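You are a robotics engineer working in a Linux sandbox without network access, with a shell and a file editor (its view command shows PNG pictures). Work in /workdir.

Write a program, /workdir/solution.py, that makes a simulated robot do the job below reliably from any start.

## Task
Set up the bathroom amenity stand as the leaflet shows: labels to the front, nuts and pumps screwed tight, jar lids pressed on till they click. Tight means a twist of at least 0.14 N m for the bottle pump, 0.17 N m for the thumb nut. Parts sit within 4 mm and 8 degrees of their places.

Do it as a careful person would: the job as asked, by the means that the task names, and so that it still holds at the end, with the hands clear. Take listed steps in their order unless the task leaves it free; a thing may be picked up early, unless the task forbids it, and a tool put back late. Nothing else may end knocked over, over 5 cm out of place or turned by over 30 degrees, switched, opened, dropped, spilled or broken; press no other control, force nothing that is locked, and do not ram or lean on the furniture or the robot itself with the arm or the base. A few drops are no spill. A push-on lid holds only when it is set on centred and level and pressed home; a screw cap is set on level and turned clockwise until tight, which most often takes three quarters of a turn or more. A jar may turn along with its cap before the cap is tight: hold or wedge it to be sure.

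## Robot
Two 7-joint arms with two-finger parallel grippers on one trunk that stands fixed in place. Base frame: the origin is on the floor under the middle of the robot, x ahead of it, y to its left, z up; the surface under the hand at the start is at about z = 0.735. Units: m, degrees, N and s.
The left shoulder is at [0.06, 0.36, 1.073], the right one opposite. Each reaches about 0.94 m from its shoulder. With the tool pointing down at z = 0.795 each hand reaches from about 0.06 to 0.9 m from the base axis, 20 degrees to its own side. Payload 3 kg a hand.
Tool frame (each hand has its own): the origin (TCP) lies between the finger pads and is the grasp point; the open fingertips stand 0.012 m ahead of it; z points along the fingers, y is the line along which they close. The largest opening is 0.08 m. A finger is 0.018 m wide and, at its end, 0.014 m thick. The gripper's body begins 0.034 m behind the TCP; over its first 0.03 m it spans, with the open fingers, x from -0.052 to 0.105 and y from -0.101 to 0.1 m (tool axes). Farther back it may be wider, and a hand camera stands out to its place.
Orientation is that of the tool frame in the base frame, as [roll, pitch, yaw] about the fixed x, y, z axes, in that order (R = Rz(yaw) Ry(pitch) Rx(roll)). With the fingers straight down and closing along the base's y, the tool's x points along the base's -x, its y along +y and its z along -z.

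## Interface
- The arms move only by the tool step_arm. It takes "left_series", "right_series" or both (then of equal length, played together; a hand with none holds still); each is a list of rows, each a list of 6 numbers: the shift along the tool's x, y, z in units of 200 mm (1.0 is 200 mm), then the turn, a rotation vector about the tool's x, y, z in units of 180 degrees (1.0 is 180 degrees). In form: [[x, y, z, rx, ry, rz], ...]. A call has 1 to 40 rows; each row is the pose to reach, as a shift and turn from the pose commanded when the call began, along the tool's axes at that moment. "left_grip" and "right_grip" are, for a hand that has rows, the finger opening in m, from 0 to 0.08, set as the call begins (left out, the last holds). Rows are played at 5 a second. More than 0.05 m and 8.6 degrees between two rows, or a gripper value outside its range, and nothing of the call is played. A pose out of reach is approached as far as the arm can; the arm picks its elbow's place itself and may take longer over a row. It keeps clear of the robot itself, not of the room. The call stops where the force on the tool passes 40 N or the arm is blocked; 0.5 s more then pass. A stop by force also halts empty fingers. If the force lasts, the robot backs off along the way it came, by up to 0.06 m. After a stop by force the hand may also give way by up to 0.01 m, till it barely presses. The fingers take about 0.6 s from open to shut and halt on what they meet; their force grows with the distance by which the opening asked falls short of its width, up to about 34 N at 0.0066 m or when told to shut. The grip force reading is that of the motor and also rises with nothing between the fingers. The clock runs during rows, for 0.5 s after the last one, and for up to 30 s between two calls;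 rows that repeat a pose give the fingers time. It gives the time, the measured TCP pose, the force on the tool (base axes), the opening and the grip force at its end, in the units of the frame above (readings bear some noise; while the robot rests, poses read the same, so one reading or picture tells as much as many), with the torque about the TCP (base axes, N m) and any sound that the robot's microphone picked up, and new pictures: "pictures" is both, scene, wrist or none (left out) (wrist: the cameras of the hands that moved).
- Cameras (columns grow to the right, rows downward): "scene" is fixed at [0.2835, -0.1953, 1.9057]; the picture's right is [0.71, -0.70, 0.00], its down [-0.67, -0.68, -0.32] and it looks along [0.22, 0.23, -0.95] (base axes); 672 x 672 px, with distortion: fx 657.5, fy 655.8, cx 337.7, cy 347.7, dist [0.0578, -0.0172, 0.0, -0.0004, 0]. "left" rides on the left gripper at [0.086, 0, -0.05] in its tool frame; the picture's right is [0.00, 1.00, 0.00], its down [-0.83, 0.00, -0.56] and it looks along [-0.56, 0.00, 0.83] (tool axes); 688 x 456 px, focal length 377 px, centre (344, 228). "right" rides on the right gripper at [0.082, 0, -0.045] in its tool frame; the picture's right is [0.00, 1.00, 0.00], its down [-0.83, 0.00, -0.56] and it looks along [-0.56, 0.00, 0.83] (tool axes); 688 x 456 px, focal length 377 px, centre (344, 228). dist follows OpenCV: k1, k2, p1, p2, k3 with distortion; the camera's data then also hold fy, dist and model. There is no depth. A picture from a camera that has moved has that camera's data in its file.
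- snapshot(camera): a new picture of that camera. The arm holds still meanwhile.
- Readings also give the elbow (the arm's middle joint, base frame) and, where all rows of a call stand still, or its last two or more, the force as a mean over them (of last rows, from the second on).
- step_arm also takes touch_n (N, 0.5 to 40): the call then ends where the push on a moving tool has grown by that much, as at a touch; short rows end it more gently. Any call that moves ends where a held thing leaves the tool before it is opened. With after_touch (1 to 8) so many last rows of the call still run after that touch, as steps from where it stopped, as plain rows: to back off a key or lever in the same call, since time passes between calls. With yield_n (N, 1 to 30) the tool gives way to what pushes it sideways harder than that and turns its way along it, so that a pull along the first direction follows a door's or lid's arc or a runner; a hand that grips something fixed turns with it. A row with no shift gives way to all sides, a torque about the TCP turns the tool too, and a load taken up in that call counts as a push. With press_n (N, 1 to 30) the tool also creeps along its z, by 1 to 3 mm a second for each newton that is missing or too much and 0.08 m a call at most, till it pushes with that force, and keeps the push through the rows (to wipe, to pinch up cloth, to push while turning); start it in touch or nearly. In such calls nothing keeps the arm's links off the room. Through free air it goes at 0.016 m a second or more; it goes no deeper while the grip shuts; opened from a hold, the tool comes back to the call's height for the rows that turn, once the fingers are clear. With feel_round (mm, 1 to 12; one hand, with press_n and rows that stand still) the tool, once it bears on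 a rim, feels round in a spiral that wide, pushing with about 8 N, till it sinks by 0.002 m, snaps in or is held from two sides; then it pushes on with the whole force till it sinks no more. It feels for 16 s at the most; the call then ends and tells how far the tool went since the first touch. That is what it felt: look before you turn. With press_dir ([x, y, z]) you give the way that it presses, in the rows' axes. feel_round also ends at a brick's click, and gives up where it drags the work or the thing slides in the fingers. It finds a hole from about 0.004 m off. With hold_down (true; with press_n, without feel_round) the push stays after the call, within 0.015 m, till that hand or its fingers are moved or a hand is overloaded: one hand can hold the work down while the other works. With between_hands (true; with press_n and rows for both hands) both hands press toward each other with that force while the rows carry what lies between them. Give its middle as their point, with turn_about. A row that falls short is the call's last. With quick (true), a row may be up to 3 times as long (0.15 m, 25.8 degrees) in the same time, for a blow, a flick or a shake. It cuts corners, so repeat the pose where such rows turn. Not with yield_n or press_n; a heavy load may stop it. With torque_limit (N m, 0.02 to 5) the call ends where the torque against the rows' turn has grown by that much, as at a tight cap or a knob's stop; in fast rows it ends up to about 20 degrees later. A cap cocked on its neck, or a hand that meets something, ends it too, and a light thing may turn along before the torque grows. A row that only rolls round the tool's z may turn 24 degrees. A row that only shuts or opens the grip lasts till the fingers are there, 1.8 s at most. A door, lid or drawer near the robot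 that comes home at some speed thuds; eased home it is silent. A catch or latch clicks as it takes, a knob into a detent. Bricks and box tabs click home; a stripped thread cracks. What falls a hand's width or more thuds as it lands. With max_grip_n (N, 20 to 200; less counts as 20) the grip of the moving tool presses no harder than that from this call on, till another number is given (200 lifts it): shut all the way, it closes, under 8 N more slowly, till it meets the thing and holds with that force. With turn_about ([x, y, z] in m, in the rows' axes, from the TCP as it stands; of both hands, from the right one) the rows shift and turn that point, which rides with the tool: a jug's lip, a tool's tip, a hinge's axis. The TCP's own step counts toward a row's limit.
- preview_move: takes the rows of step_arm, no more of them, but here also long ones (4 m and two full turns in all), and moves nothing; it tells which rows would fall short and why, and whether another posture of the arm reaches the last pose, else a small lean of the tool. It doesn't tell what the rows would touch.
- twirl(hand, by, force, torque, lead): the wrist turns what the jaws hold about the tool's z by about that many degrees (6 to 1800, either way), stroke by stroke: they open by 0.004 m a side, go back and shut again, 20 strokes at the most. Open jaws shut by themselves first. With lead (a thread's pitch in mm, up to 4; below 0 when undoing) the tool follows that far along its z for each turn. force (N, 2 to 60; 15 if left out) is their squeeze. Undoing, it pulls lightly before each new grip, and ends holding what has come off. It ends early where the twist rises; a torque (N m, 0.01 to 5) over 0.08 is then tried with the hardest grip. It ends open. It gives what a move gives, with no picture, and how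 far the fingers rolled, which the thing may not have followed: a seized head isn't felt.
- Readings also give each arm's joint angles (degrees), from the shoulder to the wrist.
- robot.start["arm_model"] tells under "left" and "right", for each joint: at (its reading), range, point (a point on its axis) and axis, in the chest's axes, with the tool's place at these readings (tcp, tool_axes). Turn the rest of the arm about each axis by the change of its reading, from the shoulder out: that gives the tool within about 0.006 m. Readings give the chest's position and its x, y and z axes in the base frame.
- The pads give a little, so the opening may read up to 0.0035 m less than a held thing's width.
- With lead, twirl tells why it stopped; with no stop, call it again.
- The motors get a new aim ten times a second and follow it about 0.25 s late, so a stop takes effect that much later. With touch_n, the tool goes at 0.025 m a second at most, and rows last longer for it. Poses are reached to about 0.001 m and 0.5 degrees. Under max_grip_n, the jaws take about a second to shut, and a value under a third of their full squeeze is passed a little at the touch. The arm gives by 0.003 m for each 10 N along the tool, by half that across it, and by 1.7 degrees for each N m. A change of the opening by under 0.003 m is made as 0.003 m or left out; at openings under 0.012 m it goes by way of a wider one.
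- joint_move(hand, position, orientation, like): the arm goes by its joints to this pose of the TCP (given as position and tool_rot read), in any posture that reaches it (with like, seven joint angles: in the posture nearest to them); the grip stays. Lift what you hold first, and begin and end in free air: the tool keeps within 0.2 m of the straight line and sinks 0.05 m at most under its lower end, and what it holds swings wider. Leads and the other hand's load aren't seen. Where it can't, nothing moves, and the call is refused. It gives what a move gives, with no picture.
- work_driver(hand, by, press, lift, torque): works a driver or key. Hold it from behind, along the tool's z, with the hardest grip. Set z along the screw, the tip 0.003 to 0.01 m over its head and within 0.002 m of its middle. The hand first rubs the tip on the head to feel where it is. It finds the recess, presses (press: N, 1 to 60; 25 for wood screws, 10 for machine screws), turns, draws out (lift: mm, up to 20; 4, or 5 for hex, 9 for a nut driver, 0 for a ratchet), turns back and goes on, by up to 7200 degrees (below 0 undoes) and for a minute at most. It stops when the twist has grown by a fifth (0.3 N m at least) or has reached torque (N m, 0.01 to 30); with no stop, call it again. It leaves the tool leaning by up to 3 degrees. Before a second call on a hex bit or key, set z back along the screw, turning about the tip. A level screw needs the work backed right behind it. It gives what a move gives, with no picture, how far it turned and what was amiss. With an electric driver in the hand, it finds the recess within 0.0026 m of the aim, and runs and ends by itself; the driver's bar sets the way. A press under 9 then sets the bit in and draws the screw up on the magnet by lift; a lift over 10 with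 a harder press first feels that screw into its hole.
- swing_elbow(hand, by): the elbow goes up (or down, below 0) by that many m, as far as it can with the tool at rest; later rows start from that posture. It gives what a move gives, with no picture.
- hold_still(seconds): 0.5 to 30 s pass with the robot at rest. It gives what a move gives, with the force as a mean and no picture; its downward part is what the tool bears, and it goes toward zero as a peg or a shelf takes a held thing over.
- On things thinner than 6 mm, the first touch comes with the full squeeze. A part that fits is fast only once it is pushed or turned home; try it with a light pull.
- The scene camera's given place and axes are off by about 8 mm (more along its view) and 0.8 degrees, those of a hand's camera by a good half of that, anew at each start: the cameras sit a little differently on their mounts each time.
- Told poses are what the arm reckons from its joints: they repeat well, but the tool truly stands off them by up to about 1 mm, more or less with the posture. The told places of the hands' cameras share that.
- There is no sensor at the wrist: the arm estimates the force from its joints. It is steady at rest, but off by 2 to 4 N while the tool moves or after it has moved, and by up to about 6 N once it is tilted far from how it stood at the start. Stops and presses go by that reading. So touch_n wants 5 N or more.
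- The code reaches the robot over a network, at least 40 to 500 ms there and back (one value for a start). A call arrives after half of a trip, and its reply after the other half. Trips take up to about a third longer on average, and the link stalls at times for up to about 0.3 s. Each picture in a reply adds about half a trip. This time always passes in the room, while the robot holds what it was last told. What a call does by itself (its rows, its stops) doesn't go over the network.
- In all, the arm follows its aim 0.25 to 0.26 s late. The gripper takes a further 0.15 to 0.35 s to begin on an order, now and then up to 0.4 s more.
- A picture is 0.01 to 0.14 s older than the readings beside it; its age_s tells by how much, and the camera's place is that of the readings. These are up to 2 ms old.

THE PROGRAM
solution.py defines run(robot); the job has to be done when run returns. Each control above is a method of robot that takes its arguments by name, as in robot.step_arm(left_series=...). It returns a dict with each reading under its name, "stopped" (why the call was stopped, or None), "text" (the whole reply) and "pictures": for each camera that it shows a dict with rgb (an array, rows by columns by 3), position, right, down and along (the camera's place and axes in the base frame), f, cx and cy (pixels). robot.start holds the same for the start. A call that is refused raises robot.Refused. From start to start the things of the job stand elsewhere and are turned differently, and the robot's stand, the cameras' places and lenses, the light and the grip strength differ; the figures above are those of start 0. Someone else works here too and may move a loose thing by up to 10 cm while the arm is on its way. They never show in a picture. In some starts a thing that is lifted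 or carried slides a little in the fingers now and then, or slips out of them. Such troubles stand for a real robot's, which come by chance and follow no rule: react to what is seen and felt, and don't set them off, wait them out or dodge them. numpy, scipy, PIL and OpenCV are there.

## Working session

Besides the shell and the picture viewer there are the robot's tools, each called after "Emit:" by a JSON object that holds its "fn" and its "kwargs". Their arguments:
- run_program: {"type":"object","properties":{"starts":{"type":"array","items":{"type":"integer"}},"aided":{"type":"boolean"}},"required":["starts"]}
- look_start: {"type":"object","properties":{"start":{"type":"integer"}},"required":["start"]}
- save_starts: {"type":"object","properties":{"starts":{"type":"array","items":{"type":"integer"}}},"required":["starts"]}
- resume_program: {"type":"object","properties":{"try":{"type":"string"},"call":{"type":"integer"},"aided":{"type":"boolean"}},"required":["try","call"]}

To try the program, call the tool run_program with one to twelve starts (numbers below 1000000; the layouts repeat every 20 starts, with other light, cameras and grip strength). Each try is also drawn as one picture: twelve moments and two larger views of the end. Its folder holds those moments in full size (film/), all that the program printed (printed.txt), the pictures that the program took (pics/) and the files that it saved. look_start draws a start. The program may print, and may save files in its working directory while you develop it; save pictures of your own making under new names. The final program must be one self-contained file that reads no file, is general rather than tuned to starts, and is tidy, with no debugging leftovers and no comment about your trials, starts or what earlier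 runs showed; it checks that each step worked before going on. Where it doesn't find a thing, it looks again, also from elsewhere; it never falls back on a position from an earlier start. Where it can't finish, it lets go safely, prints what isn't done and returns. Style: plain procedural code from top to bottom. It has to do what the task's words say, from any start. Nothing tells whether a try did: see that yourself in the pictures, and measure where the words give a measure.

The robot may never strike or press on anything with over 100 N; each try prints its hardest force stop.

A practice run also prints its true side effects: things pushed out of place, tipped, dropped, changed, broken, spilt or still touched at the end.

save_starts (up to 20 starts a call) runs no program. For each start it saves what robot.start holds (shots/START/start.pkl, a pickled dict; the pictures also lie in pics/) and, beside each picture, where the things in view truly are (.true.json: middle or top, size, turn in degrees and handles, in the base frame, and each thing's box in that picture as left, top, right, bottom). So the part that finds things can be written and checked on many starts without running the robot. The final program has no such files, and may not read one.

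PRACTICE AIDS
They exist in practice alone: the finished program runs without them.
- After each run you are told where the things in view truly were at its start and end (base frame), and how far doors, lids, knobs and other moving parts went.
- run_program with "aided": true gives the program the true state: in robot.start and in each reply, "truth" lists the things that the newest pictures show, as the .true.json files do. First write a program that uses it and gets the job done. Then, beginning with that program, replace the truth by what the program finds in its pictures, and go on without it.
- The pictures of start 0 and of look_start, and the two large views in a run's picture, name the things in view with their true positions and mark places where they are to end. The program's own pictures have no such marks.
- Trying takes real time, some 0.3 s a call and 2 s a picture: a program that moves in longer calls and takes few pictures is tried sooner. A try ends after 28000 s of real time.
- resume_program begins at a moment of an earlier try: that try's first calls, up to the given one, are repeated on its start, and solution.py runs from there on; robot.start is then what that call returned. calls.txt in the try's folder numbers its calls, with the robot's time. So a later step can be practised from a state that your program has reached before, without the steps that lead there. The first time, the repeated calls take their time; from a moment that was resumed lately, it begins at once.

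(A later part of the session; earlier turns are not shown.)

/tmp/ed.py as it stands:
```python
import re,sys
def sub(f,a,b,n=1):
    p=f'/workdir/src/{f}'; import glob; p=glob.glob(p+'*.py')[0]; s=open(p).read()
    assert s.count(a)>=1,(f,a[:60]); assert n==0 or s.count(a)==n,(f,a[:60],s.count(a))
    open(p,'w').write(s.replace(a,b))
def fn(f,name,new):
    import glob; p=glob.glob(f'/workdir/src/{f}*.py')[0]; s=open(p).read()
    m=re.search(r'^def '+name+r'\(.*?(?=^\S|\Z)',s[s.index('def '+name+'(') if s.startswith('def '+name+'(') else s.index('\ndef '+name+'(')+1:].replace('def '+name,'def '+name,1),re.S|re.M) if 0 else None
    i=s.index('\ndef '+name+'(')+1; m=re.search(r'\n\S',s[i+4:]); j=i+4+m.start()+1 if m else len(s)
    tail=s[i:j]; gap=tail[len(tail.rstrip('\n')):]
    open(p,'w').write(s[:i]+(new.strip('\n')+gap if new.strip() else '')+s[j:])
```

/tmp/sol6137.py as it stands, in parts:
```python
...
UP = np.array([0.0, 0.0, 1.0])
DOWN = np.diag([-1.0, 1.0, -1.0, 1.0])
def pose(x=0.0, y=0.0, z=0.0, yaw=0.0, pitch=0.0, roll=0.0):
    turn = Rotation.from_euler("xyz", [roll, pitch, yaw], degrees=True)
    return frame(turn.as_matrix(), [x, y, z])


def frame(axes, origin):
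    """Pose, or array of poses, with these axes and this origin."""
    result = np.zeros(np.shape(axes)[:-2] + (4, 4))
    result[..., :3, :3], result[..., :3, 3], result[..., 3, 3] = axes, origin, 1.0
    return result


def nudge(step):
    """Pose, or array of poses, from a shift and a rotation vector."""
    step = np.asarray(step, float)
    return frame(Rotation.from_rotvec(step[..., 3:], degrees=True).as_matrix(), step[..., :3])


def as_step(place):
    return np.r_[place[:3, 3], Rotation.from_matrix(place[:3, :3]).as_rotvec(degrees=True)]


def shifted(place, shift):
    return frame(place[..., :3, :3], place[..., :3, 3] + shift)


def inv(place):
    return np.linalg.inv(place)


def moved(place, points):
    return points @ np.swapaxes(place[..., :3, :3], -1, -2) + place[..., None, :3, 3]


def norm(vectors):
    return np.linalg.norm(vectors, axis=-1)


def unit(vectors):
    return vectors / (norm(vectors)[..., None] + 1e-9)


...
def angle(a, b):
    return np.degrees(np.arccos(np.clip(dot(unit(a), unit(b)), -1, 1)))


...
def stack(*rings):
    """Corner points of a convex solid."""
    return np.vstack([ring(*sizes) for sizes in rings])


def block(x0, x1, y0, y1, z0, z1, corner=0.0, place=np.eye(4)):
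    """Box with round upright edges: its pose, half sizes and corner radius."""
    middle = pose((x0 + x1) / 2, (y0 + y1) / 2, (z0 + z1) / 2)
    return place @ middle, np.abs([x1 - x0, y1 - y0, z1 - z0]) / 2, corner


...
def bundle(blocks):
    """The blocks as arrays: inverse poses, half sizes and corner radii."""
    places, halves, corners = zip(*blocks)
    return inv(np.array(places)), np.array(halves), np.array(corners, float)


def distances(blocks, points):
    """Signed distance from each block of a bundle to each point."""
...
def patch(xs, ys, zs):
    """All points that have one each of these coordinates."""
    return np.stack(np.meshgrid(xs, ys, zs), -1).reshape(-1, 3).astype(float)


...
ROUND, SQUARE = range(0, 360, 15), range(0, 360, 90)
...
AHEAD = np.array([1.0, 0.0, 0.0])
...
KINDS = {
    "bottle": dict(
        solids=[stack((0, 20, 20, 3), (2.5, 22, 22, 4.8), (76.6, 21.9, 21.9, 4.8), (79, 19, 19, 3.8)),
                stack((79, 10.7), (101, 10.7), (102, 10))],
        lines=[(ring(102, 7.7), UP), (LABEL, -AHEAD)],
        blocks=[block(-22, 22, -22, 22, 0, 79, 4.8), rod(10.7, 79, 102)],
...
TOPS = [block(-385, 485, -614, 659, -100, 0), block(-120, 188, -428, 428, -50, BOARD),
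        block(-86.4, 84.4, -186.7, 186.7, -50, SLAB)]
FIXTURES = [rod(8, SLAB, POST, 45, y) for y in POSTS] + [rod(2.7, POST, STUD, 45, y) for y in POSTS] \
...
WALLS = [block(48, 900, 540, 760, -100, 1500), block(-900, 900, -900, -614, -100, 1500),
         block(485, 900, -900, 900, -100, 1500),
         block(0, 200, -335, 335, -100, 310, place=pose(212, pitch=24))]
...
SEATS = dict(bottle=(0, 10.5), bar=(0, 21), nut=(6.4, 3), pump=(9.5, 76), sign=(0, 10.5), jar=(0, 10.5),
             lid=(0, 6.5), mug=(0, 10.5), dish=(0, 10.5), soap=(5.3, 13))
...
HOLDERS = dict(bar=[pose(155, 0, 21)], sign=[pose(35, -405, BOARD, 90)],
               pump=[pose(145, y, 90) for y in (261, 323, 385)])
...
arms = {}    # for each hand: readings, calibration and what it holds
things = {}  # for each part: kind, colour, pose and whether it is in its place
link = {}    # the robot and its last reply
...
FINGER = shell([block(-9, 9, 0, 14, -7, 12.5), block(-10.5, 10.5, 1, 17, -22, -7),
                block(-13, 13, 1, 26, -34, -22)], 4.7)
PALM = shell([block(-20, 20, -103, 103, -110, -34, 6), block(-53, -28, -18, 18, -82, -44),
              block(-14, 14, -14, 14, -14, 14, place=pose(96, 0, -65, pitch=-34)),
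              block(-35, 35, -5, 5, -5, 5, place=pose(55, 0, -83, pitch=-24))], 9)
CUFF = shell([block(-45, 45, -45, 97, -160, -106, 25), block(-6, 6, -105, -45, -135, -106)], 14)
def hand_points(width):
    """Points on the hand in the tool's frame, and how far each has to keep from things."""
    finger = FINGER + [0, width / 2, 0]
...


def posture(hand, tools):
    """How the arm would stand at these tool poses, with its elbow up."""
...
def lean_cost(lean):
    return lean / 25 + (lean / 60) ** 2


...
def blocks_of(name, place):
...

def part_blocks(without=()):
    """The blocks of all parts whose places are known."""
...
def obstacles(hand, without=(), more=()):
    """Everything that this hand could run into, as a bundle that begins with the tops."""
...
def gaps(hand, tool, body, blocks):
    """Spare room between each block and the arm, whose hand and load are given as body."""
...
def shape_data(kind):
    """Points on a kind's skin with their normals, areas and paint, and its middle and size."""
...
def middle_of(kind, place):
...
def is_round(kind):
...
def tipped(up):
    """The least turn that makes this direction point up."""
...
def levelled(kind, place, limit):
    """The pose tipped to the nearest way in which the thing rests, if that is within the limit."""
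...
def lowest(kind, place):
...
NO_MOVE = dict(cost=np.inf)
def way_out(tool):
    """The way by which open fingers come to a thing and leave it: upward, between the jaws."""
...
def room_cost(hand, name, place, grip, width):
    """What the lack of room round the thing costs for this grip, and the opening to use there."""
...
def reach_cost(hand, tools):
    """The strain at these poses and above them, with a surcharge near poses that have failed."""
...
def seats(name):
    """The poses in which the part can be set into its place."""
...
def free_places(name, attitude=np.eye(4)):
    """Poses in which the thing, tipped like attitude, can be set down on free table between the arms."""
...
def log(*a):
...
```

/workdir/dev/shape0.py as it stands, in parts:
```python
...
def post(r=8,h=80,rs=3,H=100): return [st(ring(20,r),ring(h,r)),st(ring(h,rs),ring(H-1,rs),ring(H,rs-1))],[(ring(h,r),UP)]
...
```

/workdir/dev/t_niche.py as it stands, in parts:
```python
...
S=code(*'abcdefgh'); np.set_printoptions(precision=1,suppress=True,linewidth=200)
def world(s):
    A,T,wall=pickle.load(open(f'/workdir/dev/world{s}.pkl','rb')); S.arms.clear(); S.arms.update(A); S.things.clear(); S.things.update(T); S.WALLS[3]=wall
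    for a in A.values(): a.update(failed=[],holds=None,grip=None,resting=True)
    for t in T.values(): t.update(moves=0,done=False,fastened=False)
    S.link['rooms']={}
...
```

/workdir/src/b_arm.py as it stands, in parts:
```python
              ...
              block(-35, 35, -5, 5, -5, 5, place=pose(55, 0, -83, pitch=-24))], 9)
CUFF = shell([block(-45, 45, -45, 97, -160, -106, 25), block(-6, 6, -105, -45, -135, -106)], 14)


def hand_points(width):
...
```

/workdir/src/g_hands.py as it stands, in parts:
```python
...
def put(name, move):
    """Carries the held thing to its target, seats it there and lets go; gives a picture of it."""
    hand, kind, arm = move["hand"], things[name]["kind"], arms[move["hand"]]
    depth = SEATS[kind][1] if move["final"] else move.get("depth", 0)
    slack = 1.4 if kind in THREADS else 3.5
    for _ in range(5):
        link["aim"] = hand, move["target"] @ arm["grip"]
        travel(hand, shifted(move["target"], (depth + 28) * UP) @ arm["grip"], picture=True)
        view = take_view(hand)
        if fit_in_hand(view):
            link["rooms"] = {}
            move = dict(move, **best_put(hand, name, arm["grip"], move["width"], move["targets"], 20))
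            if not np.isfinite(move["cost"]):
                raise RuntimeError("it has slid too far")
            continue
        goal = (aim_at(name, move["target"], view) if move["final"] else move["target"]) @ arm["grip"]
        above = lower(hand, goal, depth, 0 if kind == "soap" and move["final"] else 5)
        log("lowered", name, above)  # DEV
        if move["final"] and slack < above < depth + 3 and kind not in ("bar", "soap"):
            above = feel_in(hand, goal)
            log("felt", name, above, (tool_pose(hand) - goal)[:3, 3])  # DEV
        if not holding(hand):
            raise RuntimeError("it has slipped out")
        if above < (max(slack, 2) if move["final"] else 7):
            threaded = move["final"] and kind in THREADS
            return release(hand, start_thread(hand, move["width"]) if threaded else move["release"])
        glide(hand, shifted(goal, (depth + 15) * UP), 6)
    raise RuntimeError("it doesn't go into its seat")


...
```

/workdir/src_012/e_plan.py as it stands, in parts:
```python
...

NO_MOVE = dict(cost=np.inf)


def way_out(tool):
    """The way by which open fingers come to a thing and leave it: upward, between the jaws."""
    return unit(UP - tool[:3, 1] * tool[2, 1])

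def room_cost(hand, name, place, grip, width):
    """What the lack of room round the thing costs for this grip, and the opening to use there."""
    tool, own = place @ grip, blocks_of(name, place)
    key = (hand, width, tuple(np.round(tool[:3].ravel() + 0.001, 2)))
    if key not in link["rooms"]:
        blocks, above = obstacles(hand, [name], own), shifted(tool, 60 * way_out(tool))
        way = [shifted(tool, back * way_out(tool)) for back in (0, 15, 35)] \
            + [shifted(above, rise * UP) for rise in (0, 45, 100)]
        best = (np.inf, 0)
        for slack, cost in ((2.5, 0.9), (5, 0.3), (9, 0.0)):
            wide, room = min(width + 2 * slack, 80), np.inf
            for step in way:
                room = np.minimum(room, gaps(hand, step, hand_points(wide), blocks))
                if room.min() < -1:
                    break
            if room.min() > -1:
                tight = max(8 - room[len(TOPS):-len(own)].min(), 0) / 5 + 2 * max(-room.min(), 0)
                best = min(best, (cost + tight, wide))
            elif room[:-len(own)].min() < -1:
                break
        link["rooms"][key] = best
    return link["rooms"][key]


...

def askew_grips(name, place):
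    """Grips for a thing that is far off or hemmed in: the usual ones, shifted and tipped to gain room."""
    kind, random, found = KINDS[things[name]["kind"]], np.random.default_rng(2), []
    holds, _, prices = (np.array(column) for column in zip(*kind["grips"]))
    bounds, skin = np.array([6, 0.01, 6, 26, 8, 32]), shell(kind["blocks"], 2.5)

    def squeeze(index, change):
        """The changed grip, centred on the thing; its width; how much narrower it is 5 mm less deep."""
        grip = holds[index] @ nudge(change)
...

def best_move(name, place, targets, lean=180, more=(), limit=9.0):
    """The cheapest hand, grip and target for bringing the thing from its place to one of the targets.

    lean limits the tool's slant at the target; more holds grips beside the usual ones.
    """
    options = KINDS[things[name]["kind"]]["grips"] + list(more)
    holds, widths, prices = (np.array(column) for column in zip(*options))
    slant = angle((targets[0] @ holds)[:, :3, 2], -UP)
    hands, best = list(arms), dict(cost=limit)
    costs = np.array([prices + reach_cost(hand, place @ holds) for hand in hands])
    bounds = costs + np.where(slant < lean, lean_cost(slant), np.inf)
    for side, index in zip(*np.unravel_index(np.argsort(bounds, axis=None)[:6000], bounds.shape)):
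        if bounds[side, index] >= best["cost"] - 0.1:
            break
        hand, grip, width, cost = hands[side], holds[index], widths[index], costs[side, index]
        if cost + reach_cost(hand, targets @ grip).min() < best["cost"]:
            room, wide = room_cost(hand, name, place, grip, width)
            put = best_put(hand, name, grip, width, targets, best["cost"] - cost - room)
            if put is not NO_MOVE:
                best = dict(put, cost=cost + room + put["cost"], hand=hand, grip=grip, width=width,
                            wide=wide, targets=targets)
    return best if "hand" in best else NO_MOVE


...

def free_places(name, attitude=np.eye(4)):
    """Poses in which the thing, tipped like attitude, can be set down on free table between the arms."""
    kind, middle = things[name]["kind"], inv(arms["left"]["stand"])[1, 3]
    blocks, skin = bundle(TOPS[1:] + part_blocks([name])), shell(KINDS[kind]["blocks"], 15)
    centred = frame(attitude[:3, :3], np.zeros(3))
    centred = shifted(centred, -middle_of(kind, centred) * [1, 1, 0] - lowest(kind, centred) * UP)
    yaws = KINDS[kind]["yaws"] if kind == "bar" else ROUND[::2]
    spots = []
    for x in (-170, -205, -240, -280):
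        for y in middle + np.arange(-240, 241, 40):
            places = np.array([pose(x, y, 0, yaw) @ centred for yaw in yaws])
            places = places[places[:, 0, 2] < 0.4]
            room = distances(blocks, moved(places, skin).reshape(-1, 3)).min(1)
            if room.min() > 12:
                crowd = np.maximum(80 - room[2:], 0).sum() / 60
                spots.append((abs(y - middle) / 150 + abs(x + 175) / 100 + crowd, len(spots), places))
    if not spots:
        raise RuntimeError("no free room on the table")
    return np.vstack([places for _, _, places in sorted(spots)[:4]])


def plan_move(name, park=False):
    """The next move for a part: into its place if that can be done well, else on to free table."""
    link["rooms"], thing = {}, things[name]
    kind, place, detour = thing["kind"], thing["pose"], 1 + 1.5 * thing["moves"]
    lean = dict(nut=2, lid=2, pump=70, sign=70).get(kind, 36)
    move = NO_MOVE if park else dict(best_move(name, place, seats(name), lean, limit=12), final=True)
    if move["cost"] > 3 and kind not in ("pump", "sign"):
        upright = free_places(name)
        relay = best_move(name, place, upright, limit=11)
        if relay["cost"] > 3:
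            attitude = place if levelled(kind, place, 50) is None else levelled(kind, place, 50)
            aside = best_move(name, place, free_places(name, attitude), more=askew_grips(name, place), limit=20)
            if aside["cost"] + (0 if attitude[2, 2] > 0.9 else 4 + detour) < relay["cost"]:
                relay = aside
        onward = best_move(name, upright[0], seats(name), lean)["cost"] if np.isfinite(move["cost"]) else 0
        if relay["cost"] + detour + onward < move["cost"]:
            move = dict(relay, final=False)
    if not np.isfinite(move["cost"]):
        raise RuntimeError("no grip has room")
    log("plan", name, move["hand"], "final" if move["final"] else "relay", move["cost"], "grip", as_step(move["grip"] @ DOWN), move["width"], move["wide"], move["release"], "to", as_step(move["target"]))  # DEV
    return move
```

```bash
cd /workdir/dev; cat > /tmp/e1.py <<'EOF'
import sys; sys.path.insert(0,'/workdir/dev')
from ed import *
sub('e','''NO_MOVE = dict(cost=np.inf)
''','''NO_MOVE = dict(cost=np.inf)
LEANS = dict(nut=2, lid=2, pump=70, sign=70)
ASKEW = patch((0, 7, -7, 14, -14, 21, -21), (0, 9, -9, 18, -18, 27, -27), 0)[1:]
OUTPOSTS = np.vstack([PALM[ConvexHull(PALM).vertices], PALM[::25], CUFF[ConvexHull(CUFF).vertices]])
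''')
fn('e','best_put','''
def overhang(tools, widths):
    """How far the hand would reach below the table's top at these poses."""
    ups, across = tools[:, 2, :3], np.abs(tools[:, 2, 1])
    fingers = (np.c_[ups[:, 0], -across, ups[:, 2]] @ FINGER.T).min(1) - across * (widths / 2 + 5) - 1
    return np.maximum(-tools[:, 2, 3] - np.minimum(fingers, (ups @ OUTPOSTS.T).min(1) - 2.5), 0)


def cramped(name, tools):
    """Tells at which of these poses the hand's body plainly has no room."""
    points, room = moved(tools, OUTPOSTS), np.full(len(tools), np.inf)
    for piece in TOPS + FIXTURES + WALLS + part_blocks([name]):
        near = (distances(bundle([piece]), tools[:, :3, 3])[0] < 200) & (room > 1)
        clear = distances(bundle([piece]), points[near].reshape(-1, 3)).reshape(-1, len(OUTPOSTS))
        room[near] = clear.min(1)
    return room < 1


def best_put(hand, name, grip, width, targets, limit=9.0):
    """The cheapest of the target poses for a thing that is held by this grip."""
    rise = overhang(targets[:1] @ grip, width)[0]
    targets = shifted(targets, rise * UP)
    best, costs = NO_MOVE, reach_cost(hand, targets @ grip) + (rise / 4) ** 2
    for index in np.argsort(costs):
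        if costs[index] >= min(limit, best["cost"] - 0.05):
            break
        cost, wide = room_cost(hand, name, targets[index], grip, width)
        if costs[index] + cost < min(limit, best["cost"]):
            best = dict(cost=costs[index] + cost, target=targets[index], release=wide)
    return best
''')
fn('e','askew_grips','''
def grip_table(name, place, askew):
    """The grips as arrays: as taken and as held, the width, how much wider the jaws meet it, and the cost.

    Askew grips are tipped and turned about the thing, which comes square to the jaws as they shut.
    """
    kind = things[name]["kind"]
    held, widths, prices = (np.array(column) for column in zip(*KINDS[kind]["grips"]))
    if not askew:
        return held, held, widths, 0 * widths, prices
    tools = place @ held
    able = np.flatnonzero((np.abs(tools[:, 2, 1]) < 0.13) & (tools[:, 2, 2] < -0.6) & (widths > 10))
    rows, twists = np.repeat(able, len(ASKEW)), np.tile(ASKEW[:, [0, 2, 1]], (len(able), 1))
    across = unit(tools[rows, :3, 1] * [1, 1, 0])
    pivots = frame(np.stack([np.cross(across, UP), across, 0 * across + UP], -1),
                   tools[rows, :3, 3] * [1, 1, 0] + middle_of(kind, place) * UP)
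    taken = inv(place) @ pivots @ nudge(np.c_[0 * twists, twists]) @ inv(pivots) @ tools[rows]
    spreads = np.abs(twists) @ [0.5, 0, 0.45]
    return taken, held[rows], widths[rows], spreads, prices[rows] + (twists ** 2) @ [1 / 150, 0, 1 / 400]
''')
fn('e','best_move','''
def best_move(name, place, targets, lean=180, askew=False, limit=9.0):
    """The cheapest hand, grip and target for bringing the thing from its place to one of the targets.

    lean limits the tool's slant at the target.
    """
    taken, held, widths, spreads, prices = grip_table(name, place, askew)
    hands, best, ends = list(arms), dict(cost=limit), targets[0] @ held
    slant = angle(ends[:, :3, 2], -UP)
    costs = np.array([prices + reach_cost(hand, place @ taken) for hand in hands])
    bounds = costs + np.where(slant < lean, lean_cost(slant), np.inf) + (overhang(ends, widths) / 4) ** 2
    able = np.flatnonzero(bounds.min(0) < limit)
    bounds[:, able[cramped(name, place @ taken[able])]] = np.inf
    for side, index in zip(*np.unravel_index(np.argsort(bounds, axis=None)[:3000], bounds.shape)):
        if bounds[side, index] >= best["cost"] - 0.1:
            break
        hand, grip, width, cost = hands[side], held[index], widths[index], costs[side, index]
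        if cost + reach_cost(hand, targets @ grip).min() < best["cost"]:
            room, wide = room_cost(hand, name, place, taken[index], width + spreads[index])
            ending = best_put(hand, name, grip, width, targets, best["cost"] - cost - room)
            if ending is not NO_MOVE:
                best = dict(ending, cost=cost + room + ending["cost"], hand=hand, taken=taken[index], grip=grip,
                            width=width, spread=spreads[index], wide=wide, targets=targets)
    return best if "hand" in best else NO_MOVE
''')
sub('e','def free_places(name, attitude=np.eye(4)):','def free_places(name, attitude):')
fn('e','plan_move','''
def stations(name, place):
    """Where a thing can be set down on its way: a price, the poses, their depth and if it is taken askew.

    First come its holders or its foot, on to which it may tip; then its side; then the way it lies now.
    """
    kind, up = things[name]["kind"], place[2, :3]
    if kind in ("pump", "sign"):
        others = bundle(part_blocks([name]))
        free = [holder @ pose(yaw=yaw) for holder in HOLDERS[kind] for yaw in ROUND[::2 if kind == "pump" else 12]
                if distances(others, holder[None, :3, 3]).min() > 5]
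        yield 0, np.array(free), SEATS[kind][1] + 3.5 * (kind == "sign"), False
    else:
        aslant = unit(up * [1, 1, 0] + 0.01 * AHEAD)
        for tilt in (0, 6, 12, 18, 24):
            if tilt == 0 or tilt <= KINDS[kind]["settle"] and up[2] < 0.7:
                yield tilt / 8, free_places(name, tipped(UP + np.tan(np.radians(tilt)) * aslant)), 0, False
    if up[2] < -0.5:
        for dip in (0, 0.2):
            for yaw in SQUARE[:1 if is_round(kind) else 4]:
                yield 3 + 8 * dip, free_places(name, tipped(pose(yaw=yaw)[:3, 0] - dip * UP)), 0, False
    if up[2] < 0.7 or kind not in ("pump", "sign"):
        flat = levelled(kind, place, 50)
        targets = free_places(name, place if flat is None else flat)
        if up[2] < 0.7:
            yield 5, targets, 0, False
        if up[2] < 0.7 or not is_round(kind):
            yield 5 if up[2] < 0.7 else 1, targets, 12, True


def plan_move(name, park=False):
    """The next move for a part: into its place if that can be done well, else to a station on the way."""
    link["rooms"], thing = {}, things[name]
    kind, place, detour = thing["kind"], thing["pose"], None
    move = NO_MOVE if park else best_move(name, place, seats(name), LEANS.get(kind, 36), limit=12)
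    move = dict(move, final=True, depth=SEATS[kind][1])
    for price, targets, depth, askew in stations(name, place) if move["cost"] > 3 else []:
        if detour is None:
            onward = best_move(name, targets[0], seats(name), LEANS.get(kind, 36))["cost"]
            detour = 1 + 1.5 * thing["moves"] + min(onward, 9)
        price += detour + 1.5 * thing["moves"] * (price > 4)
        if price + 1 < move["cost"]:
            relay = best_move(name, place, targets, askew=askew, limit=min(move["cost"] - price, 18))
            if relay is not NO_MOVE:
                move = dict(relay, cost=price + relay["cost"], final=False, depth=depth)
    if not np.isfinite(move["cost"]):
        raise RuntimeError("no grip has room")
    log("plan", name, move["hand"], "final" if move["final"] else "relay", move["cost"], "grip", as_step(move["grip"] @ DOWN), "askew", as_step(inv(move["grip"]) @ move["taken"])[3:], move["width"], move["wide"], move["release"], "to", as_step(move["target"]))  # DEV
    return move
''')
EOF
python3 /tmp/e1.py
cat > t_hard.py <<'EOF'
"""plans for the parts that are not upright, step by step"""
from t_niche import *
def prep(s):
    world(s); G={p[0]:p for p in S.PARTS}
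    for n,t in S.things.items(): t.update(goal=S.pose(*G[n][3]),fell=False,colour=G[n][2])
def room(m,n,place):
    t=place@m['taken']; own=S.blocks_of(n,place); g=S.gaps(m['hand'],t,S.hand_points(m['wide']),S.obstacles(m['hand'],[n],own))
    return f"room {g[3:-len(own)].min():.1f}/{g[:3].min():.1f}/{g[-len(own):].min():.1f} span {S.posture(m['hand'],t)['span']:.0f} lean {S.angle(t[:3,2],-S.UP):.0f}>{S.angle((m['target']@m['grip'])[:3,2],-S.UP):.0f}"
def steps(n,park=False,tag=''):
    t=S.things[n]
    for k in range(5):
        t0=time.time(); L=[]; S.log=lambda *a:L.append(a)
        try: m=S.plan_move(n,park)
        except RuntimeError as e: print(tag,n,'FAIL',e,f'{time.time()-t0:.0f}s',flush=True); return
        a=L[-1]
        if not m['final'] or m['cost']>3 or k: print(tag,n,m['hand'][0],a[3],f"{m['cost']:.1f} askew",a[8].round(),'tilt',S.angle(m['target'][:3,2],S.UP).round(),room(m,n,t['pose']),f'{time.time()-t0:.0f}s',flush=True)
        p=m['target']
        if not m['final'] and not m['depth']>12:
            q=S.levelled(t['kind'],p,30); p=p if q is None else q; p=S.shifted(p,-S.lowest(t['kind'],p)*S.UP)
        t['pose']=p; t['moves']+=1
        if m['final'] or park: return
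if __name__=='__main__':
  for s in map(int,sys.argv[1:]):
    prep(s); steps('locking bar',True,s)
    for n,t in S.things.items():
        if t['kind'] in('bottle','mug','dish','soap'): steps(n,False,s)
        t['pose']=t['goal']
EOF
export OMP_NUM_THREADS=1; (timeout 500 python3 t_hard.py 2 6 17 13 > /tmp/o1 2>&1 & timeout 500 python3 t_hard.py 8 16 10 3 >/tmp/o2 2>&1; wait); cat /tmp/o1 /tmp/o2
```

```text
2 locking bar r relay 7.2 askew [16. -0.  6.] tilt 0.0 room 11.5/0.6/7.3 span 711 lean 19>12 0s
2 body lotion bottle FAIL no grip has room 1s
2 soap dish r final 3.1 askew [0. 0. 0.] tilt 0.0 room 1.1/5.3/3.3 span 459 lean 14>0 3s
6 locking bar r relay 1.1 askew [0. 0. 0.] tilt 0.0 room 38.4/11.9/8.3 span 686 lean 0>0 0s
6 shower gel bottle l relay 9.8 askew [ 9. -0.  7.] tilt 90.0 room 5.0/1.2/4.1 span 545 lean 13>11 5s
6 shower gel bottle r relay 7.3 askew [0. 0. 0.] tilt 0.0 room 58.7/5.9/0.8 span 337 lean 34>56 0s
6 shower gel bottle r final 0.0 askew [0. 0. 0.] tilt 0.0 room 49.4/77.1/2.8 span 350 lean 0>0 0s
6 soap dish l relay 1.6 askew [0. 0. 0.] tilt 0.0 room 12.2/10.8/8.3 span 492 lean 0>0 2s
6 soap dish r final 0.5 askew [0. 0. 0.] tilt 0.0 room 49.1/11.3/3.3 span 439 lean 0>0 0s
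17 locking bar r relay 2.0 askew [0. 0. 0.] tilt 0.0 room 26.8/11.6/8.3 span 625 lean 0>0 0s
17 shampoo bottle l relay 8.6 askew [-7. -0. -1.] tilt 90.0 room 11.8/1.7/3.7 span 485 lean 13>11 3s
17 shampoo bottle r relay 9.9 askew [0. 0. 0.] tilt 6.0 room 46.0/8.8/8.3 span 296 lean 0>84 2s
17 shampoo bottle l final 0.0 askew [0. 0. 0.] tilt 0.0 room 32.0/81.8/2.8 span 478 lean 0>0 0s
13 locking bar l relay 5.6 askew [-14.   0.   1.] tilt 0.0 room 37.7/0.6/11.4 span 709 lean 15>6 0s
13 shampoo bottle l relay 7.0 askew [0. 0. 0.] tilt 90.0 room 7.6/8.7/8.3 span 570 lean 0>0 1s
13 shampoo bottle l relay 7.2 askew [-0.  0. -0.] tilt 0.0 room 49.3/6.1/0.1 span 440 lean 45>45 1s
13 shampoo bottle l final 0.0 askew [0. 0. 0.] tilt 0.0 room 37.0/81.0/2.8 span 413 lean 0>0 0s
8 locking bar r relay 2.2 askew [0. 0. 0.] tilt 0.0 room 14.6/11.7/8.3 span 687 lean 0>0 0s
8 body lotion bottle l relay 12.1 askew [21.  0.  9.] tilt 90.0 room 8.0/0.1/8.7 span 567 lean 21>0 2s
8 body lotion bottle l relay 7.3 askew [-0.  0.  0.] tilt 0.0 room 45.5/5.9/0.8 span 424 lean 34>56 1s
8 body lotion bottle r final 0.0 askew [ 0.  0. -0.] tilt 0.0 room 36.1/77.4/2.8 span 381 lean 0>0 0s
8 soap r final 3.4 askew [ 0. -0. -0.] tilt 0.0 room 34.9/9.1/8.3 span 382 lean 11>6 2s
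16 locking bar r relay 6.5 askew [16.  0.  6.] tilt 0.0 room 11.5/0.7/7.3 span 713 lean 19>12 0s
16 shampoo bottle l relay 7.4 askew [  0.  -0. -18.] tilt 90.0 room 11.0/8.7/7.9 span 601 lean 0>0 1s
16 shampoo bottle r relay 7.2 askew [-0.  0. -0.] tilt 0.0 room 41.8/6.1/0.1 span 416 lean 45>45 0s
16 shampoo bottle l final 0.0 askew [0. 0. 0.] tilt 0.0 room 33.3/75.8/2.8 span 413 lean 0>0 0s
10 locking bar r relay 1.2 askew [0. 0. 0.] tilt 0.0 room 39.9/11.8/8.3 span 679 lean 0>0 0s
10 shampoo bottle l relay 7.6 askew [-0.  0.  0.] tilt 90.0 room 11.3/9.7/8.3 span 479 lean 0>0 1s
10 shampoo bottle r relay 7.2 askew [-0.  0. -0.] tilt 0.0 room 48.8/6.1/0.1 span 356 lean 45>45 0s
10 shampoo bottle l final 0.0 askew [0. 0. 0.] tilt 0.0 room 33.3/75.8/2.8 span 350 lean 0>0 0s
10 left mug r relay 7.3 askew [0. 0. 0.] tilt 88.0 room 30.2/5.3/3.7 span 698 lean 10>2 1s
10 left mug l final 4.9 askew [ 0. -0. -0.] tilt 0.0 room 71.8/0.3/8.2 span 413 lean 55>34 1s
3 locking bar r relay 4.8 askew [14.  0.  0.] tilt 0.0 room 22.8/0.9/11.4 span 708 lean 14>0 0s
```

```bash
cd /workdir/dev; cat > /tmp/t.py <<'EOF'
import sys; sys.path.insert(0,'/workdir/dev')
from t_hard import *
s=2; prep(s); name='body lotion bottle'; place=S.things[name]['pose']
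for n,t in S.things.items():
    if n==name: break
    t['pose']=t['goal']
S.things['locking bar']['pose']=S.pose(-170,0,0)
ax=place[:3,2]; yaw=np.degrees(np.arctan2(ax[1],ax[0])); F=S.pose(*place[:2,3],0,yaw); print(place[:3,3])
blocks=S.obstacles('left',[name]); own=S.bundle(S.blocks_of(name,place)); rng=np.random.default_rng(0)
flip=int(sys.argv[1])
def grip(x):
    u,rho,psi,lean,depth,w=x
    return F@S.pose(u,0,22)@S.pose(yaw=psi,roll=rho)@S.pose(yaw=flip,pitch=lean)@S.DOWN@S.pose(z=-depth),w
def parts(x):
    t,w=grip(x); arm=S.posture('left',t); g=np.min([S.gaps('left',S.shifted(t,k*S.way_out(t)),S.hand_points(w),blocks) for k in (0,30)],0)
    P=S.moved(t,S.hand_points(w)[0]); n=len(S.FINGER); cover=44-max(P[:n,2].min(),P[n:2*n,2].min())
    return np.r_[g[3:].min(),3*g[:3].min()+3,3*S.distances(own,P).min(),713-arm['span'],154-abs(arm['roll']+45),70-arm['twist'],arm['fold'],2*(cover-9)],g[3:].argmin()+3
f=lambda x:parts(x)[0].min()
lo,hi=np.array([15,-45,-40,-45,-3.,50]),np.array([62,45,40,45,25.,80])
X=rng.uniform(lo,hi,(2500,6)); Fv=np.array([f(x) for x in X]); R=sorted([es(f,X[i],lo,hi,rng,35,16) for i in np.argsort(-Fv)[:8]],key=lambda r:-r[0])
for fx,x in R[:5]: t=grip(x)[0]; print(flip,round(fx,1),x,'z',t[:3,2]*100,'cam',t[:3,0]*100,parts(x))
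EOF
export OMP_NUM_THREADS=1; (python3 /tmp/t.py 0 >/tmp/o1 & python3 /tmp/t.py 180 >/tmp/o2; wait); cat /tmp/o1 /tmp/o2
```

```text
[167.8 430.3  22.1]
0 1.3 [ 29.2 -19.4 -31.1 -15.9  14.8  75.7] z [ 41.5   7.  -90.7] cam [-42.  -87.  -25.9] (array([ 1.3, 14.7,  3. , 71. , 49.8, 67.1, 15.2,  1.3]), np.int64(11))
0 1.1 [ 19.3 -15.1  28.3  15.7  15.8  70.8] z [ 35.  -12.  -92.9] cam [ 39.3 -88.1  26.2] (array([ 1.1, 10.3,  1.8, 59.5, 10.7, 58.9, 25.1,  6.2]), np.int64(30))
0 0.2 [ 15.5 -24.6 -25.9  -6.2  13.5  61.8] z [ 41.9  -8.4 -90.4] cam [-39.4 -91.4  -9.8] (array([ 0.2, 11. ,  0.3, 69.1, 61.2, 58.7, 17.3,  0.2]), np.int64(7))
0 -2.6 [ 26.2  -1.2  10.4 -13.1  24.   73.4] z [ -2.   22.7 -97.4] cam [ 18.  -95.7 -22.7] (array([-2.6, 68.7, 36.2, -2.6,  6.6, 63. , 66.4,  6. ]), np.int64(7))
0 -3.4 [ 41.3  -1.8   9.7 -17.   20.6  63.8] z [ -1.9  29.4 -95.6] cam [ 17.  -94.1 -29.3] (array([-3.4, 77.9, 22.5, -3.4,  6. , 61. , 66.6, 13.7]), np.int64(31))
[167.8 430.3  22.1]
180 -7.2 [ 59.2 -13.1  21.8  29.   22.6  73.5] z [  0.4  52.4 -85.1] cam [-42.7  77.1  47.3] (array([ -7.2,  45.3,  22.3,  -1.4, 145. ,  53.3,  66.4,   0.6]), np.int64(31))
180 -7.2 [ 46.9 -14.1  31.   14.7  23.   72.8] z [  7.3  33.8 -93.8] cam [-55.   79.8  24.5] (array([ -7.2,  48.1,  10.2,  15.6, 149.4,  57. ,  53.6,  -7.1]), np.int64(11))
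180 -7.6 [ 59.7 -23.3  30.1  19.9  21.4  59.8] z [ 15.2  48.1 -86.4] cam [-58.8  74.6  31.2] (array([ -7.6,  29.5,  -6.6,  27.9, 147.6,  48.7,  47.8,  -7.5]), np.int64(7))
180 -7.8 [ 53.5 -13.9  23.3  24.9  17.2  67.8] z [  3.3  47.3 -88. ] cam [-45.1  79.3  40.9] (array([ -7.8,  33.7,  12. ,   4.8, 146.3,  53.5,  60.8,   8.9]), np.int64(31))
180 -8.4 [ 59.8 -11.8  17.   28.6  19.5  63.2] z [  3.2  51.  -86. ] cam [-35.   81.1  46.8] (array([ -8.4,  44.4,  12.6,   4.1, 140.9,  52.4,  61.8,   9.4]), np.int64(7))
```

```bash
cd /workdir/dev; cat > /tmp/e1.py <<'EOF'
import sys; sys.path.insert(0,'/workdir/dev')
from ed import *
sub('e','''ASKEW = patch((0, 7, -7, 14, -14, 21, -21), (0, 9, -9, 18, -18, 27, -27), 0)[1:]
''','')
fn('e','grip_table','''
def usual_grips(kind):
    """A kind's grips as arrays: as taken and as held, the width, how much wider it is met, and the cost."""
    holds, widths, prices = (np.array(column) for column in zip(*KINDS[kind]["grips"]))
    return holds, holds, widths, 0 * widths, prices


def tip_grips(kind, place, rows, changes):
    """Usual grips that are shifted, leant, tipped and turned by fractions of the most that is allowed."""
    _, holds, widths, _, prices = (column[rows] for column in usual_grips(kind))
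    slide, back, lean, tip, turn = (changes * [7, 6, 6, 28, 35]).T
    middle, naught = middle_of(kind, place), 0 * slide
    held = holds @ nudge(np.c_[slide, naught, back, naught, lean, naught])
    tools, height = place @ held, middle[2] - lowest(kind, place)
    across = unit(tools[:, :3, 1] * [1, 1, 0])
    pivots = frame(np.stack([np.cross(across, UP), across, 0 * across + UP], -1),
                   tools[:, :3, 3] * [1, 1, 0] + middle * UP)
    taken = inv(place) @ pivots @ nudge(np.c_[naught, naught, naught, tip, naught, turn]) @ inv(pivots) @ tools
    tips = tools[:, 2, 3] + 12.5 * tools[:, 2, 2] - 4 * np.abs(tools[:, 2, 0])
    bite = middle[2] + height - tips - widths / 2 * np.abs(np.sin(np.radians(tip)))
    prices = prices + tip ** 2 / 200 + turn ** 2 / 600 + slide ** 2 / 100 \\
        + norm(pivots[:, :3, 3] - middle) * np.abs(turn) / 400 + np.maximum(min(12, height + 1) - bite, 0) ** 2 / 6
    return taken, held, widths, widths * (np.abs(tip) / 100 + np.abs(turn) / 100), prices


def askew_grips(name, place):
    """Grips that gain room or reach by meeting the thing askew; it comes square to the jaws as they shut."""
    kind, random, own = things[name]["kind"], np.random.default_rng(2), blocks_of(name, place)
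    _, holds, widths, _, _ = usual_grips(kind)
    ups = (place @ holds)[:, 2, :3]
    level, found = np.flatnonzero((np.abs(ups[:, 1]) < 0.3) & (ups[:, 2] < -0.6) & (widths > 10)), []

    def shortage(hand, tool, width, blocks):
        room = np.min([gaps(hand, shifted(tool, back * way_out(tool)), hand_points(width), blocks)
                       for back in (0, 30)], 0)
        return max(8 - room[len(TOPS):-len(own)].min(), 0) / 4 + 2 * max(1 - room.min(), 0)

    for hand in arms if len(level) else []:
        blocks = obstacles(hand, [name], own)
        rows, changes = random.choice(level, 20000), random.uniform(-1, 1, (20000, 5))
        for step, count in ((0.25, 400), (0.15, 240), (0.08, 240), (0.04, 240), (0, 240)):
            table = tip_grips(kind, place, rows, changes)
            tools, wides = place @ table[0], np.minimum(table[2] + table[3] + 5, 80)
            costs = table[4] + reach_cost(hand, tools) + overhang(tools, wides - 10)
            able = np.flatnonzero(costs < 16)
            able = able[np.argsort(costs[able] - 2 * np.minimum(headroom(name, tools[able]), 2))[:count]]
            costs = costs[able] + [shortage(hand, tools[k], wides[k], blocks) for k in able]
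            best = able[np.argsort(costs)[:20]]
            found.append([column[best] for column in table])
            rows, changes = np.repeat(rows[best], 12), np.repeat(changes[best], 12, 0)
            changes = np.clip(changes + step * random.normal(size=changes.shape), -1, 1)
            if not len(best):
                break
    return [np.concatenate(column) for column in zip(*found)] if found else usual_grips(kind)
''')
fn('e','cramped','''
def headroom(name, tools):
    """A quick and rather hopeful measure of the room round the hand's body at these poses."""
    points, room = moved(tools, OUTPOSTS), np.full(len(tools), 99.0)
    for piece in TOPS + FIXTURES + WALLS + part_blocks([name]):
        near = (distances(bundle([piece]), tools[:, :3, 3])[0] < 200) & (room > -10)
        clear = distances(bundle([piece]), points[near].reshape(-1, 3)).reshape(-1, len(OUTPOSTS))
        room[near] = np.minimum(room[near], clear.min(1))
    return room
''')
sub('e','''grip_table(name, place, askew)
''','''askew_grips(name, place) if askew else usual_grips(things[name]["kind"])
''')
sub('e','able[cramped(name, place @ taken[able])]','able[headroom(name, place @ taken[able]) < 1]')
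EOF
python3 /tmp/e1.py
export OMP_NUM_THREADS=1; (timeout 550 python3 t_hard.py 2 6 17 13 > /tmp/o1 2>&1 & timeout 550 python3 t_hard.py 8 16 10 3 >/tmp/o2 2>&1; wait); cat /tmp/o1 /tmp/o2 | grep -v "final 0"
```

```text
2 locking bar r relay 6.9 askew [13. -0. 14.] tilt 0.0 room 9.9/3.5/7.7 span 711 lean 22>20 6s
2 body lotion bottle l relay 17.1 askew [ 22.  -0. -25.] tilt 90.0 room 1.0/4.1/4.8 span 652 lean 22>12 6s
2 body lotion bottle l relay 7.2 askew [-0.  0. -0.] tilt 0.0 room 29.5/6.1/0.1 span 521 lean 45>45 1s
2 soap dish r final 3.1 askew [0. 0. 0.] tilt 0.0 room 1.1/5.3/3.3 span 459 lean 14>0 3s
6 locking bar r relay 1.1 askew [0. 0. 0.] tilt 0.0 room 38.4/11.9/8.3 span 686 lean 0>0 0s
6 shower gel bottle FAIL no grip has room 13s
6 soap dish l relay 1.6 askew [0. 0. 0.] tilt 0.0 room 12.2/10.8/8.3 span 492 lean 0>0 2s
17 locking bar r relay 2.0 askew [0. 0. 0.] tilt 0.0 room 26.8/11.6/8.3 span 625 lean 0>0 0s
17 shampoo bottle l relay 8.3 askew [-0. -0.  0.] tilt 90.0 room 8.6/12.4/8.3 span 500 lean 7>7 16s
17 shampoo bottle r relay 9.9 askew [0. 0. 0.] tilt 6.0 room 46.0/8.8/8.3 span 296 lean 0>84 1s
13 locking bar l relay 5.8 askew [-12.  -0.   0.] tilt 0.0 room 31.6/0.5/10.2 span 711 lean 15>9 6s
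13 shampoo bottle l relay 7.0 askew [0. 0. 0.] tilt 90.0 room 7.6/8.7/8.3 span 570 lean 0>0 1s
13 shampoo bottle l relay 7.2 askew [-0.  0. -0.] tilt 0.0 room 49.3/6.1/0.1 span 440 lean 45>45 0s
8 locking bar r relay 2.2 askew [0. 0. 0.] tilt 0.0 room 14.6/11.7/8.3 span 687 lean 0>0 0s
8 body lotion bottle l relay 10.7 askew [16.  0. 11.] tilt 90.0 room 6.8/8.9/7.9 span 578 lean 16>3 6s
8 body lotion bottle r relay 9.1 askew [0. 0. 0.] tilt 0.0 room 9.6/-0.2/1.8 span 332 lean 26>68 1s
8 soap r final 3.4 askew [ 0. -0. -0.] tilt 0.0 room 34.9/9.1/8.3 span 382 lean 11>6 2s
16 locking bar r relay 7.0 askew [14.  0. 16.] tilt 0.0 room 8.2/3.3/7.0 span 709 lean 24>21 6s
16 shampoo bottle l relay 7.2 askew [  0.  -0. -12.] tilt 90.0 room 7.7/12.7/8.3 span 600 lean 0>0 7s
16 shampoo bottle l relay 7.3 askew [-0.  0.  0.] tilt 0.0 room 45.5/5.9/0.8 span 414 lean 34>56 0s
10 locking bar r relay 1.2 askew [0. 0. 0.] tilt 0.0 room 39.9/11.8/8.3 span 679 lean 0>0 0s
10 shampoo bottle l relay 7.3 askew [ 3. -0.  2.] tilt 90.0 room 8.5/1.1/8.2 span 481 lean 3>1 8s
10 shampoo bottle r relay 7.2 askew [-0.  0. -0.] tilt 0.0 room 48.8/6.1/0.1 span 356 lean 45>45 1s
10 left mug r relay 7.3 askew [0. 0. 0.] tilt 88.0 room 30.2/5.3/3.7 span 698 lean 10>2 5s
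10 left mug l final 4.9 askew [ 0. -0. -0.] tilt 0.0 room 71.8/0.3/8.2 span 413 lean 55>34 1s
3 locking bar r relay 5.1 askew [9. 0. 6.] tilt 0.0 room 15.8/4.6/9.0 span 713 lean 14>12 5s
```

```bash
cd /workdir/dev; cat > /tmp/e1.py <<'EOF'
import sys; sys.path.insert(0,'/workdir/dev')
from ed import *
fn('b','gaps','''
def arm_balls(hand, tools):
    """Middles of the balls that cover the wrist and the forearm at these tool poses."""
    arm, point, axis = posture(hand, tools), tools[..., :3, 3], tools[..., :3, 2]
    wrist, side, forearm = arm["wrist"], arm["side"], arm["forearm"]
    return np.stack([point - 185 * axis, point - 245 * axis, wrist, wrist + 45 * side, wrist + 80 * side,
                     wrist + 72 * side - 80 * forearm, wrist + 55 * side - 160 * forearm,
                     wrist - 250 * forearm], -2)


def gaps(hand, tool, body, blocks):
    """Spare room between each block and the arm, whose hand and load are given as body."""
    points, needs = moved(tool, body[0]), body[1]
    middle = points.mean(0)
    clear = distances(blocks, np.vstack([arm_balls(hand, tool), middle])) \\
        - np.r_[BALL_RADII, norm(points - middle).max()]
    near = clear[:, -1] < 25
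    clear[near, -1] = (distances([part[near] for part in blocks], points) - needs).min(1)
    return clear.min(1)
''')
sub('b','''block(-6, 6, -105, -45, -135, -106)], 14)
''','''block(-6, 6, -105, -45, -135, -106)], 14)
BALL_RADII = np.array([58, 58, 66, 62, 58, 55, 55, 70])
''')
fn('e','headroom','''
def headroom(hand, name, tools):
    """A quick and rather hopeful measure of the room round the arm at these poses."""
    points, room = np.hstack([moved(tools, OUTPOSTS), arm_balls(hand, tools)]), np.full(len(tools), 99.0)
    needs = np.r_[np.full(len(OUTPOSTS), 2), BALL_RADII]
    for piece in TOPS + FIXTURES + WALLS + part_blocks([name]):
        near = (distances(bundle([piece]), tools[:, :3, 3])[0] < 250) & (room > -10)
        clear = distances(bundle([piece]), points[near].reshape(-1, 3)).reshape(-1, len(needs)) - needs
        room[near] = np.minimum(room[near], clear.min(1))
    return room
''')
sub('e','''    able = np.flatnonzero(bounds.min(0) < limit)
    bounds[:, able[headroom(name, place @ taken[able]) < 1]] = np.inf
''','''    for hand, bound in zip(hands, bounds):
        able = np.flatnonzero(bound < limit)
        bound[able[headroom(hand, name, place @ taken[able]) < -1]] = np.inf
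''')
sub('e','np.minimum(headroom(name, tools[able]), 2)','np.minimum(headroom(hand, name, tools[able]), 2)')
sub('e','''        room = np.min([gaps(hand, shifted(tool, back * way_out(tool)), hand_points(width), blocks)
                       for back in (0, 30)], 0)
''','''        room = np.min([gaps(hand, step, hand_points(width), blocks) for step in way_up(tool)[::2]], 0)
''')
sub('e','''def room_cost(''','''def way_up(tool):
    """Poses on the way from a thing up into free air."""
    return [shifted(tool, back * way_out(tool) + rise * UP)
            for back, rise in ((0, 0), (15, 0), (35, 0), (60, 0), (60, 45), (60, 100))]


def room_cost(''')
sub('e','''        blocks, above = obstacles(hand, [name], own), shifted(tool, 60 * way_out(tool))
        way = [shifted(tool, back * way_out(tool)) for back in (0, 15, 35)] \\
            + [shifted(above, rise * UP) for rise in (0, 45, 100)]
        best = (np.inf, 0)
''','''        blocks, best = obstacles(hand, [name], own), (np.inf, 0)
''')
sub('e','for step in way:','for step in way_up(tool):')
sub('e','tip ** 2 / 200 + turn ** 2 / 600 + slide','tip ** 2 / 200 + (turn * shape_data(kind)["size"] / 1400) ** 2 + slide')
EOF
python3 /tmp/e1.py
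cat > /tmp/t.py <<'EOF'
import sys; sys.path.insert(0,'/workdir/dev')
from t_hard import *
world(2); R=[]
for f in glob.glob('/workdir/runs/01[0-2]*/post.txt'):
    for l in open(f):
        a=l.split(); v=np.array(a[1:],float); T=np.eye(4); T[:3]=v[:12].reshape(3,4); h=a[0]
        R.append((float(S.posture(h,S.inv(S.arms[h]['stand'])@T)['span']),v[12+3]))
R=np.array(sorted(R)); print(R[-40::4].round(1).tolist())
EOF
export OMP_NUM_THREADS=1; python3 /tmp/t.py; (timeout 550 python3 t_hard.py 2 6  > /tmp/o1 2>&1 & timeout 550 python3 t_hard.py 8 16 >/tmp/o2 2>&1; wait); cat /tmp/o1 /tmp/o2 | grep -v "final 0"
```

```text
[[707.5, 47.8], [707.9, 47.5], [708.5, 46.9], [708.7, 46.7], [709.0, 46.4], [709.4, 45.9], [710.0, 45.5], [711.1, 44.6], [712.1, 43.3], [715.4, 38.9]]
2 locking bar r relay 8.7 askew [-10.   0.   4.] tilt 0.0 room 10.5/5.1/9.0 span 713 lean 32>31 8s
2 body lotion bottle l relay 15.2 askew [ 22.  -0. -25.] tilt 90.0 room 1.1/0.5/4.3 span 654 lean 22>10 8s
2 body lotion bottle l relay 7.2 askew [-0.  0. -0.] tilt 0.0 room 21.9/6.1/0.1 span 495 lean 45>45 1s
2 soap dish r final 3.1 askew [0. 0. 0.] tilt 0.0 room 1.1/5.3/3.3 span 459 lean 14>0 3s
6 locking bar r relay 1.1 askew [0. 0. 0.] tilt 0.0 room 38.4/11.9/8.3 span 686 lean 0>0 0s
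6 shower gel bottle FAIL no grip has room 14s
6 soap dish l relay 1.6 askew [0. 0. 0.] tilt 0.0 room 12.2/10.8/8.3 span 492 lean 0>0 2s
8 locking bar r relay 2.2 askew [0. 0. 0.] tilt 0.0 room 14.6/11.7/8.3 span 687 lean 0>0 0s
8 body lotion bottle l relay 10.7 askew [17.  0. 11.] tilt 90.0 room 7.6/4.1/7.9 span 576 lean 17>0 8s
8 body lotion bottle l relay 7.3 askew [-0.  0.  0.] tilt 0.0 room 45.5/5.9/0.8 span 424 lean 34>56 1s
8 soap r final 3.4 askew [ 0. -0. -0.] tilt 0.0 room 34.9/9.1/8.3 span 382 lean 11>6 2s
16 locking bar r relay 7.9 askew [15.  0.  9.] tilt 0.0 room 10.8/0.3/9.2 span 713 lean 20>14 8s
16 shampoo bottle l relay 7.2 askew [  1.  -0. -12.] tilt 90.0 room 7.6/4.5/6.0 span 601 lean 1>0 9s
16 shampoo bottle r relay 7.2 askew [-0.  0. -0.] tilt 0.0 room 41.8/6.1/0.1 span 416 lean 45>45 1s
```

```bash
cd /workdir/dev; cat > /tmp/t.py <<'EOF'
import sys; sys.path.insert(0,'/workdir/dev')
from t_hard import *
prep(6); name='shower gel bottle'; place=S.things[name]['pose']; S.things['shampoo bottle']['pose']=S.things['shampoo bottle']['goal']; S.things['locking bar']['pose']=S.pose(-170,0,0)
T=S.askew_grips(name,place); own=S.blocks_of(name,place); B=S.obstacles('left',[name],own)
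for i in range(0,len(T[0]),10):
    t=place@T[0][i]; w=T[2][i]+T[3][i]
    g=np.array([S.gaps('left',s,S.hand_points(w+5),B) for s in S.way_up(t)])
    print(i,t[:3,3],t[:3,2]*100,t[:3,0]*100,round(T[4][i],1),S.reach_cost('left',t[None]),g.min(1),g.argmin(1),S.room_cost('left',name,place,T[0][i],w))
EOF
OMP_NUM_THREADS=1 python3 /tmp/t.py | sed 's/  */ /g'
```

```text
0 [ 70.2 461.7 16.3] [ 0.7 0.2 -100. ] [-19.1 -98.2 -0.3] 1.4 [0.3] [2. 2. 2. 7. 7.1 7.1] [52 52 52 11 11 11] (np.float64(0.2757979192530115), np.float64(67.039757600772))
10 [ 69.4 473.1 29.6] [ 9.6 -1. -99.5] [ -8.6 -99.6 0.2] 1.3 [0.7] [1.7 1.7 6.3 6.3 6.3 6.3] [52 52 11 11 11 11] (np.float64(0.34403695562393466), np.float64(66.63489361460017))
20 [ 70.1 475.4 25.7] [ 3.3 3.3 -99.9] [-19.5 -98. -3.9] 0.7 [0.4] [2. 2. 6.6 8.3 8.3 8.3] [52 52 52 11 11 11] (0.0, np.float64(67.65384534058305))
30 [ 70.1 454.5 23.1] [ 7.8 -7.5 -99.4] [ -0.8 -99.7 7.4] 1.0 [0.8] [1.8 1.5 4.8 9.1 9.1 9.1] [52 52 52 11 11 11] (0.0, np.float64(64.07462847917456))
40 [ 70.1 475.6 24. ] [ 3.3 2. -99.9] [-18.4 -98.3 -2.6] 0.6 [0.4] [2. 1.9 5.4 7.6 7.6 7.6] [52 52 52 11 11 11] (np.float64(0.07827480282794567), np.float64(67.45018680504127))
50 [ 69.9 474.1 24.8] [ 8.3 2.9 -99.6] [-15.2 -98.8 -4.1] 0.8 [0.6] [2.1 1.9 6.6 9.3 9.3 9.3] [52 52 52 11 11 11] (0.0, np.float64(67.90704095531486))
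60 [ 70.1 475.9 25.6] [ 2.7 1. -100. ] [-10.5 -99.4 -1.3] 0.5 [0.5] [2.1 2. 6.6 7.8 7.8 7.8] [52 52 52 11 11 11] (np.float64(0.03575771553944378), np.float64(65.35299219394014))
70 [ 70. 474.6 27.1] [ 4.1 3.1 -99.9] [-15. -98.8 -3.7] 0.6 [0.5] [2. 2. 7.8 9.4 9.4 9.4] [52 52 52 11 11 11] (0.0, np.float64(66.77634134736275))
80 [ 70.1 476. 25.5] [ 1.3 1.2 -100. ] [ -7.1 -99.7 -1.3] 0.4 [0.6] [2. 2. 6.4 8. 8. 8. ] [52 52 52 11 11 11] (0.0, np.float64(64.15074258837973))
90 [ 70.1 475.1 26.4] [ 1.8 2.4 -100. ] [-14. -99. -2.6] 0.6 [0.5] [2. 2. 7.1 8.8 8.8 8.8] [52 52 52 11 11 11] (0.0, np.float64(65.96973720655728))
```

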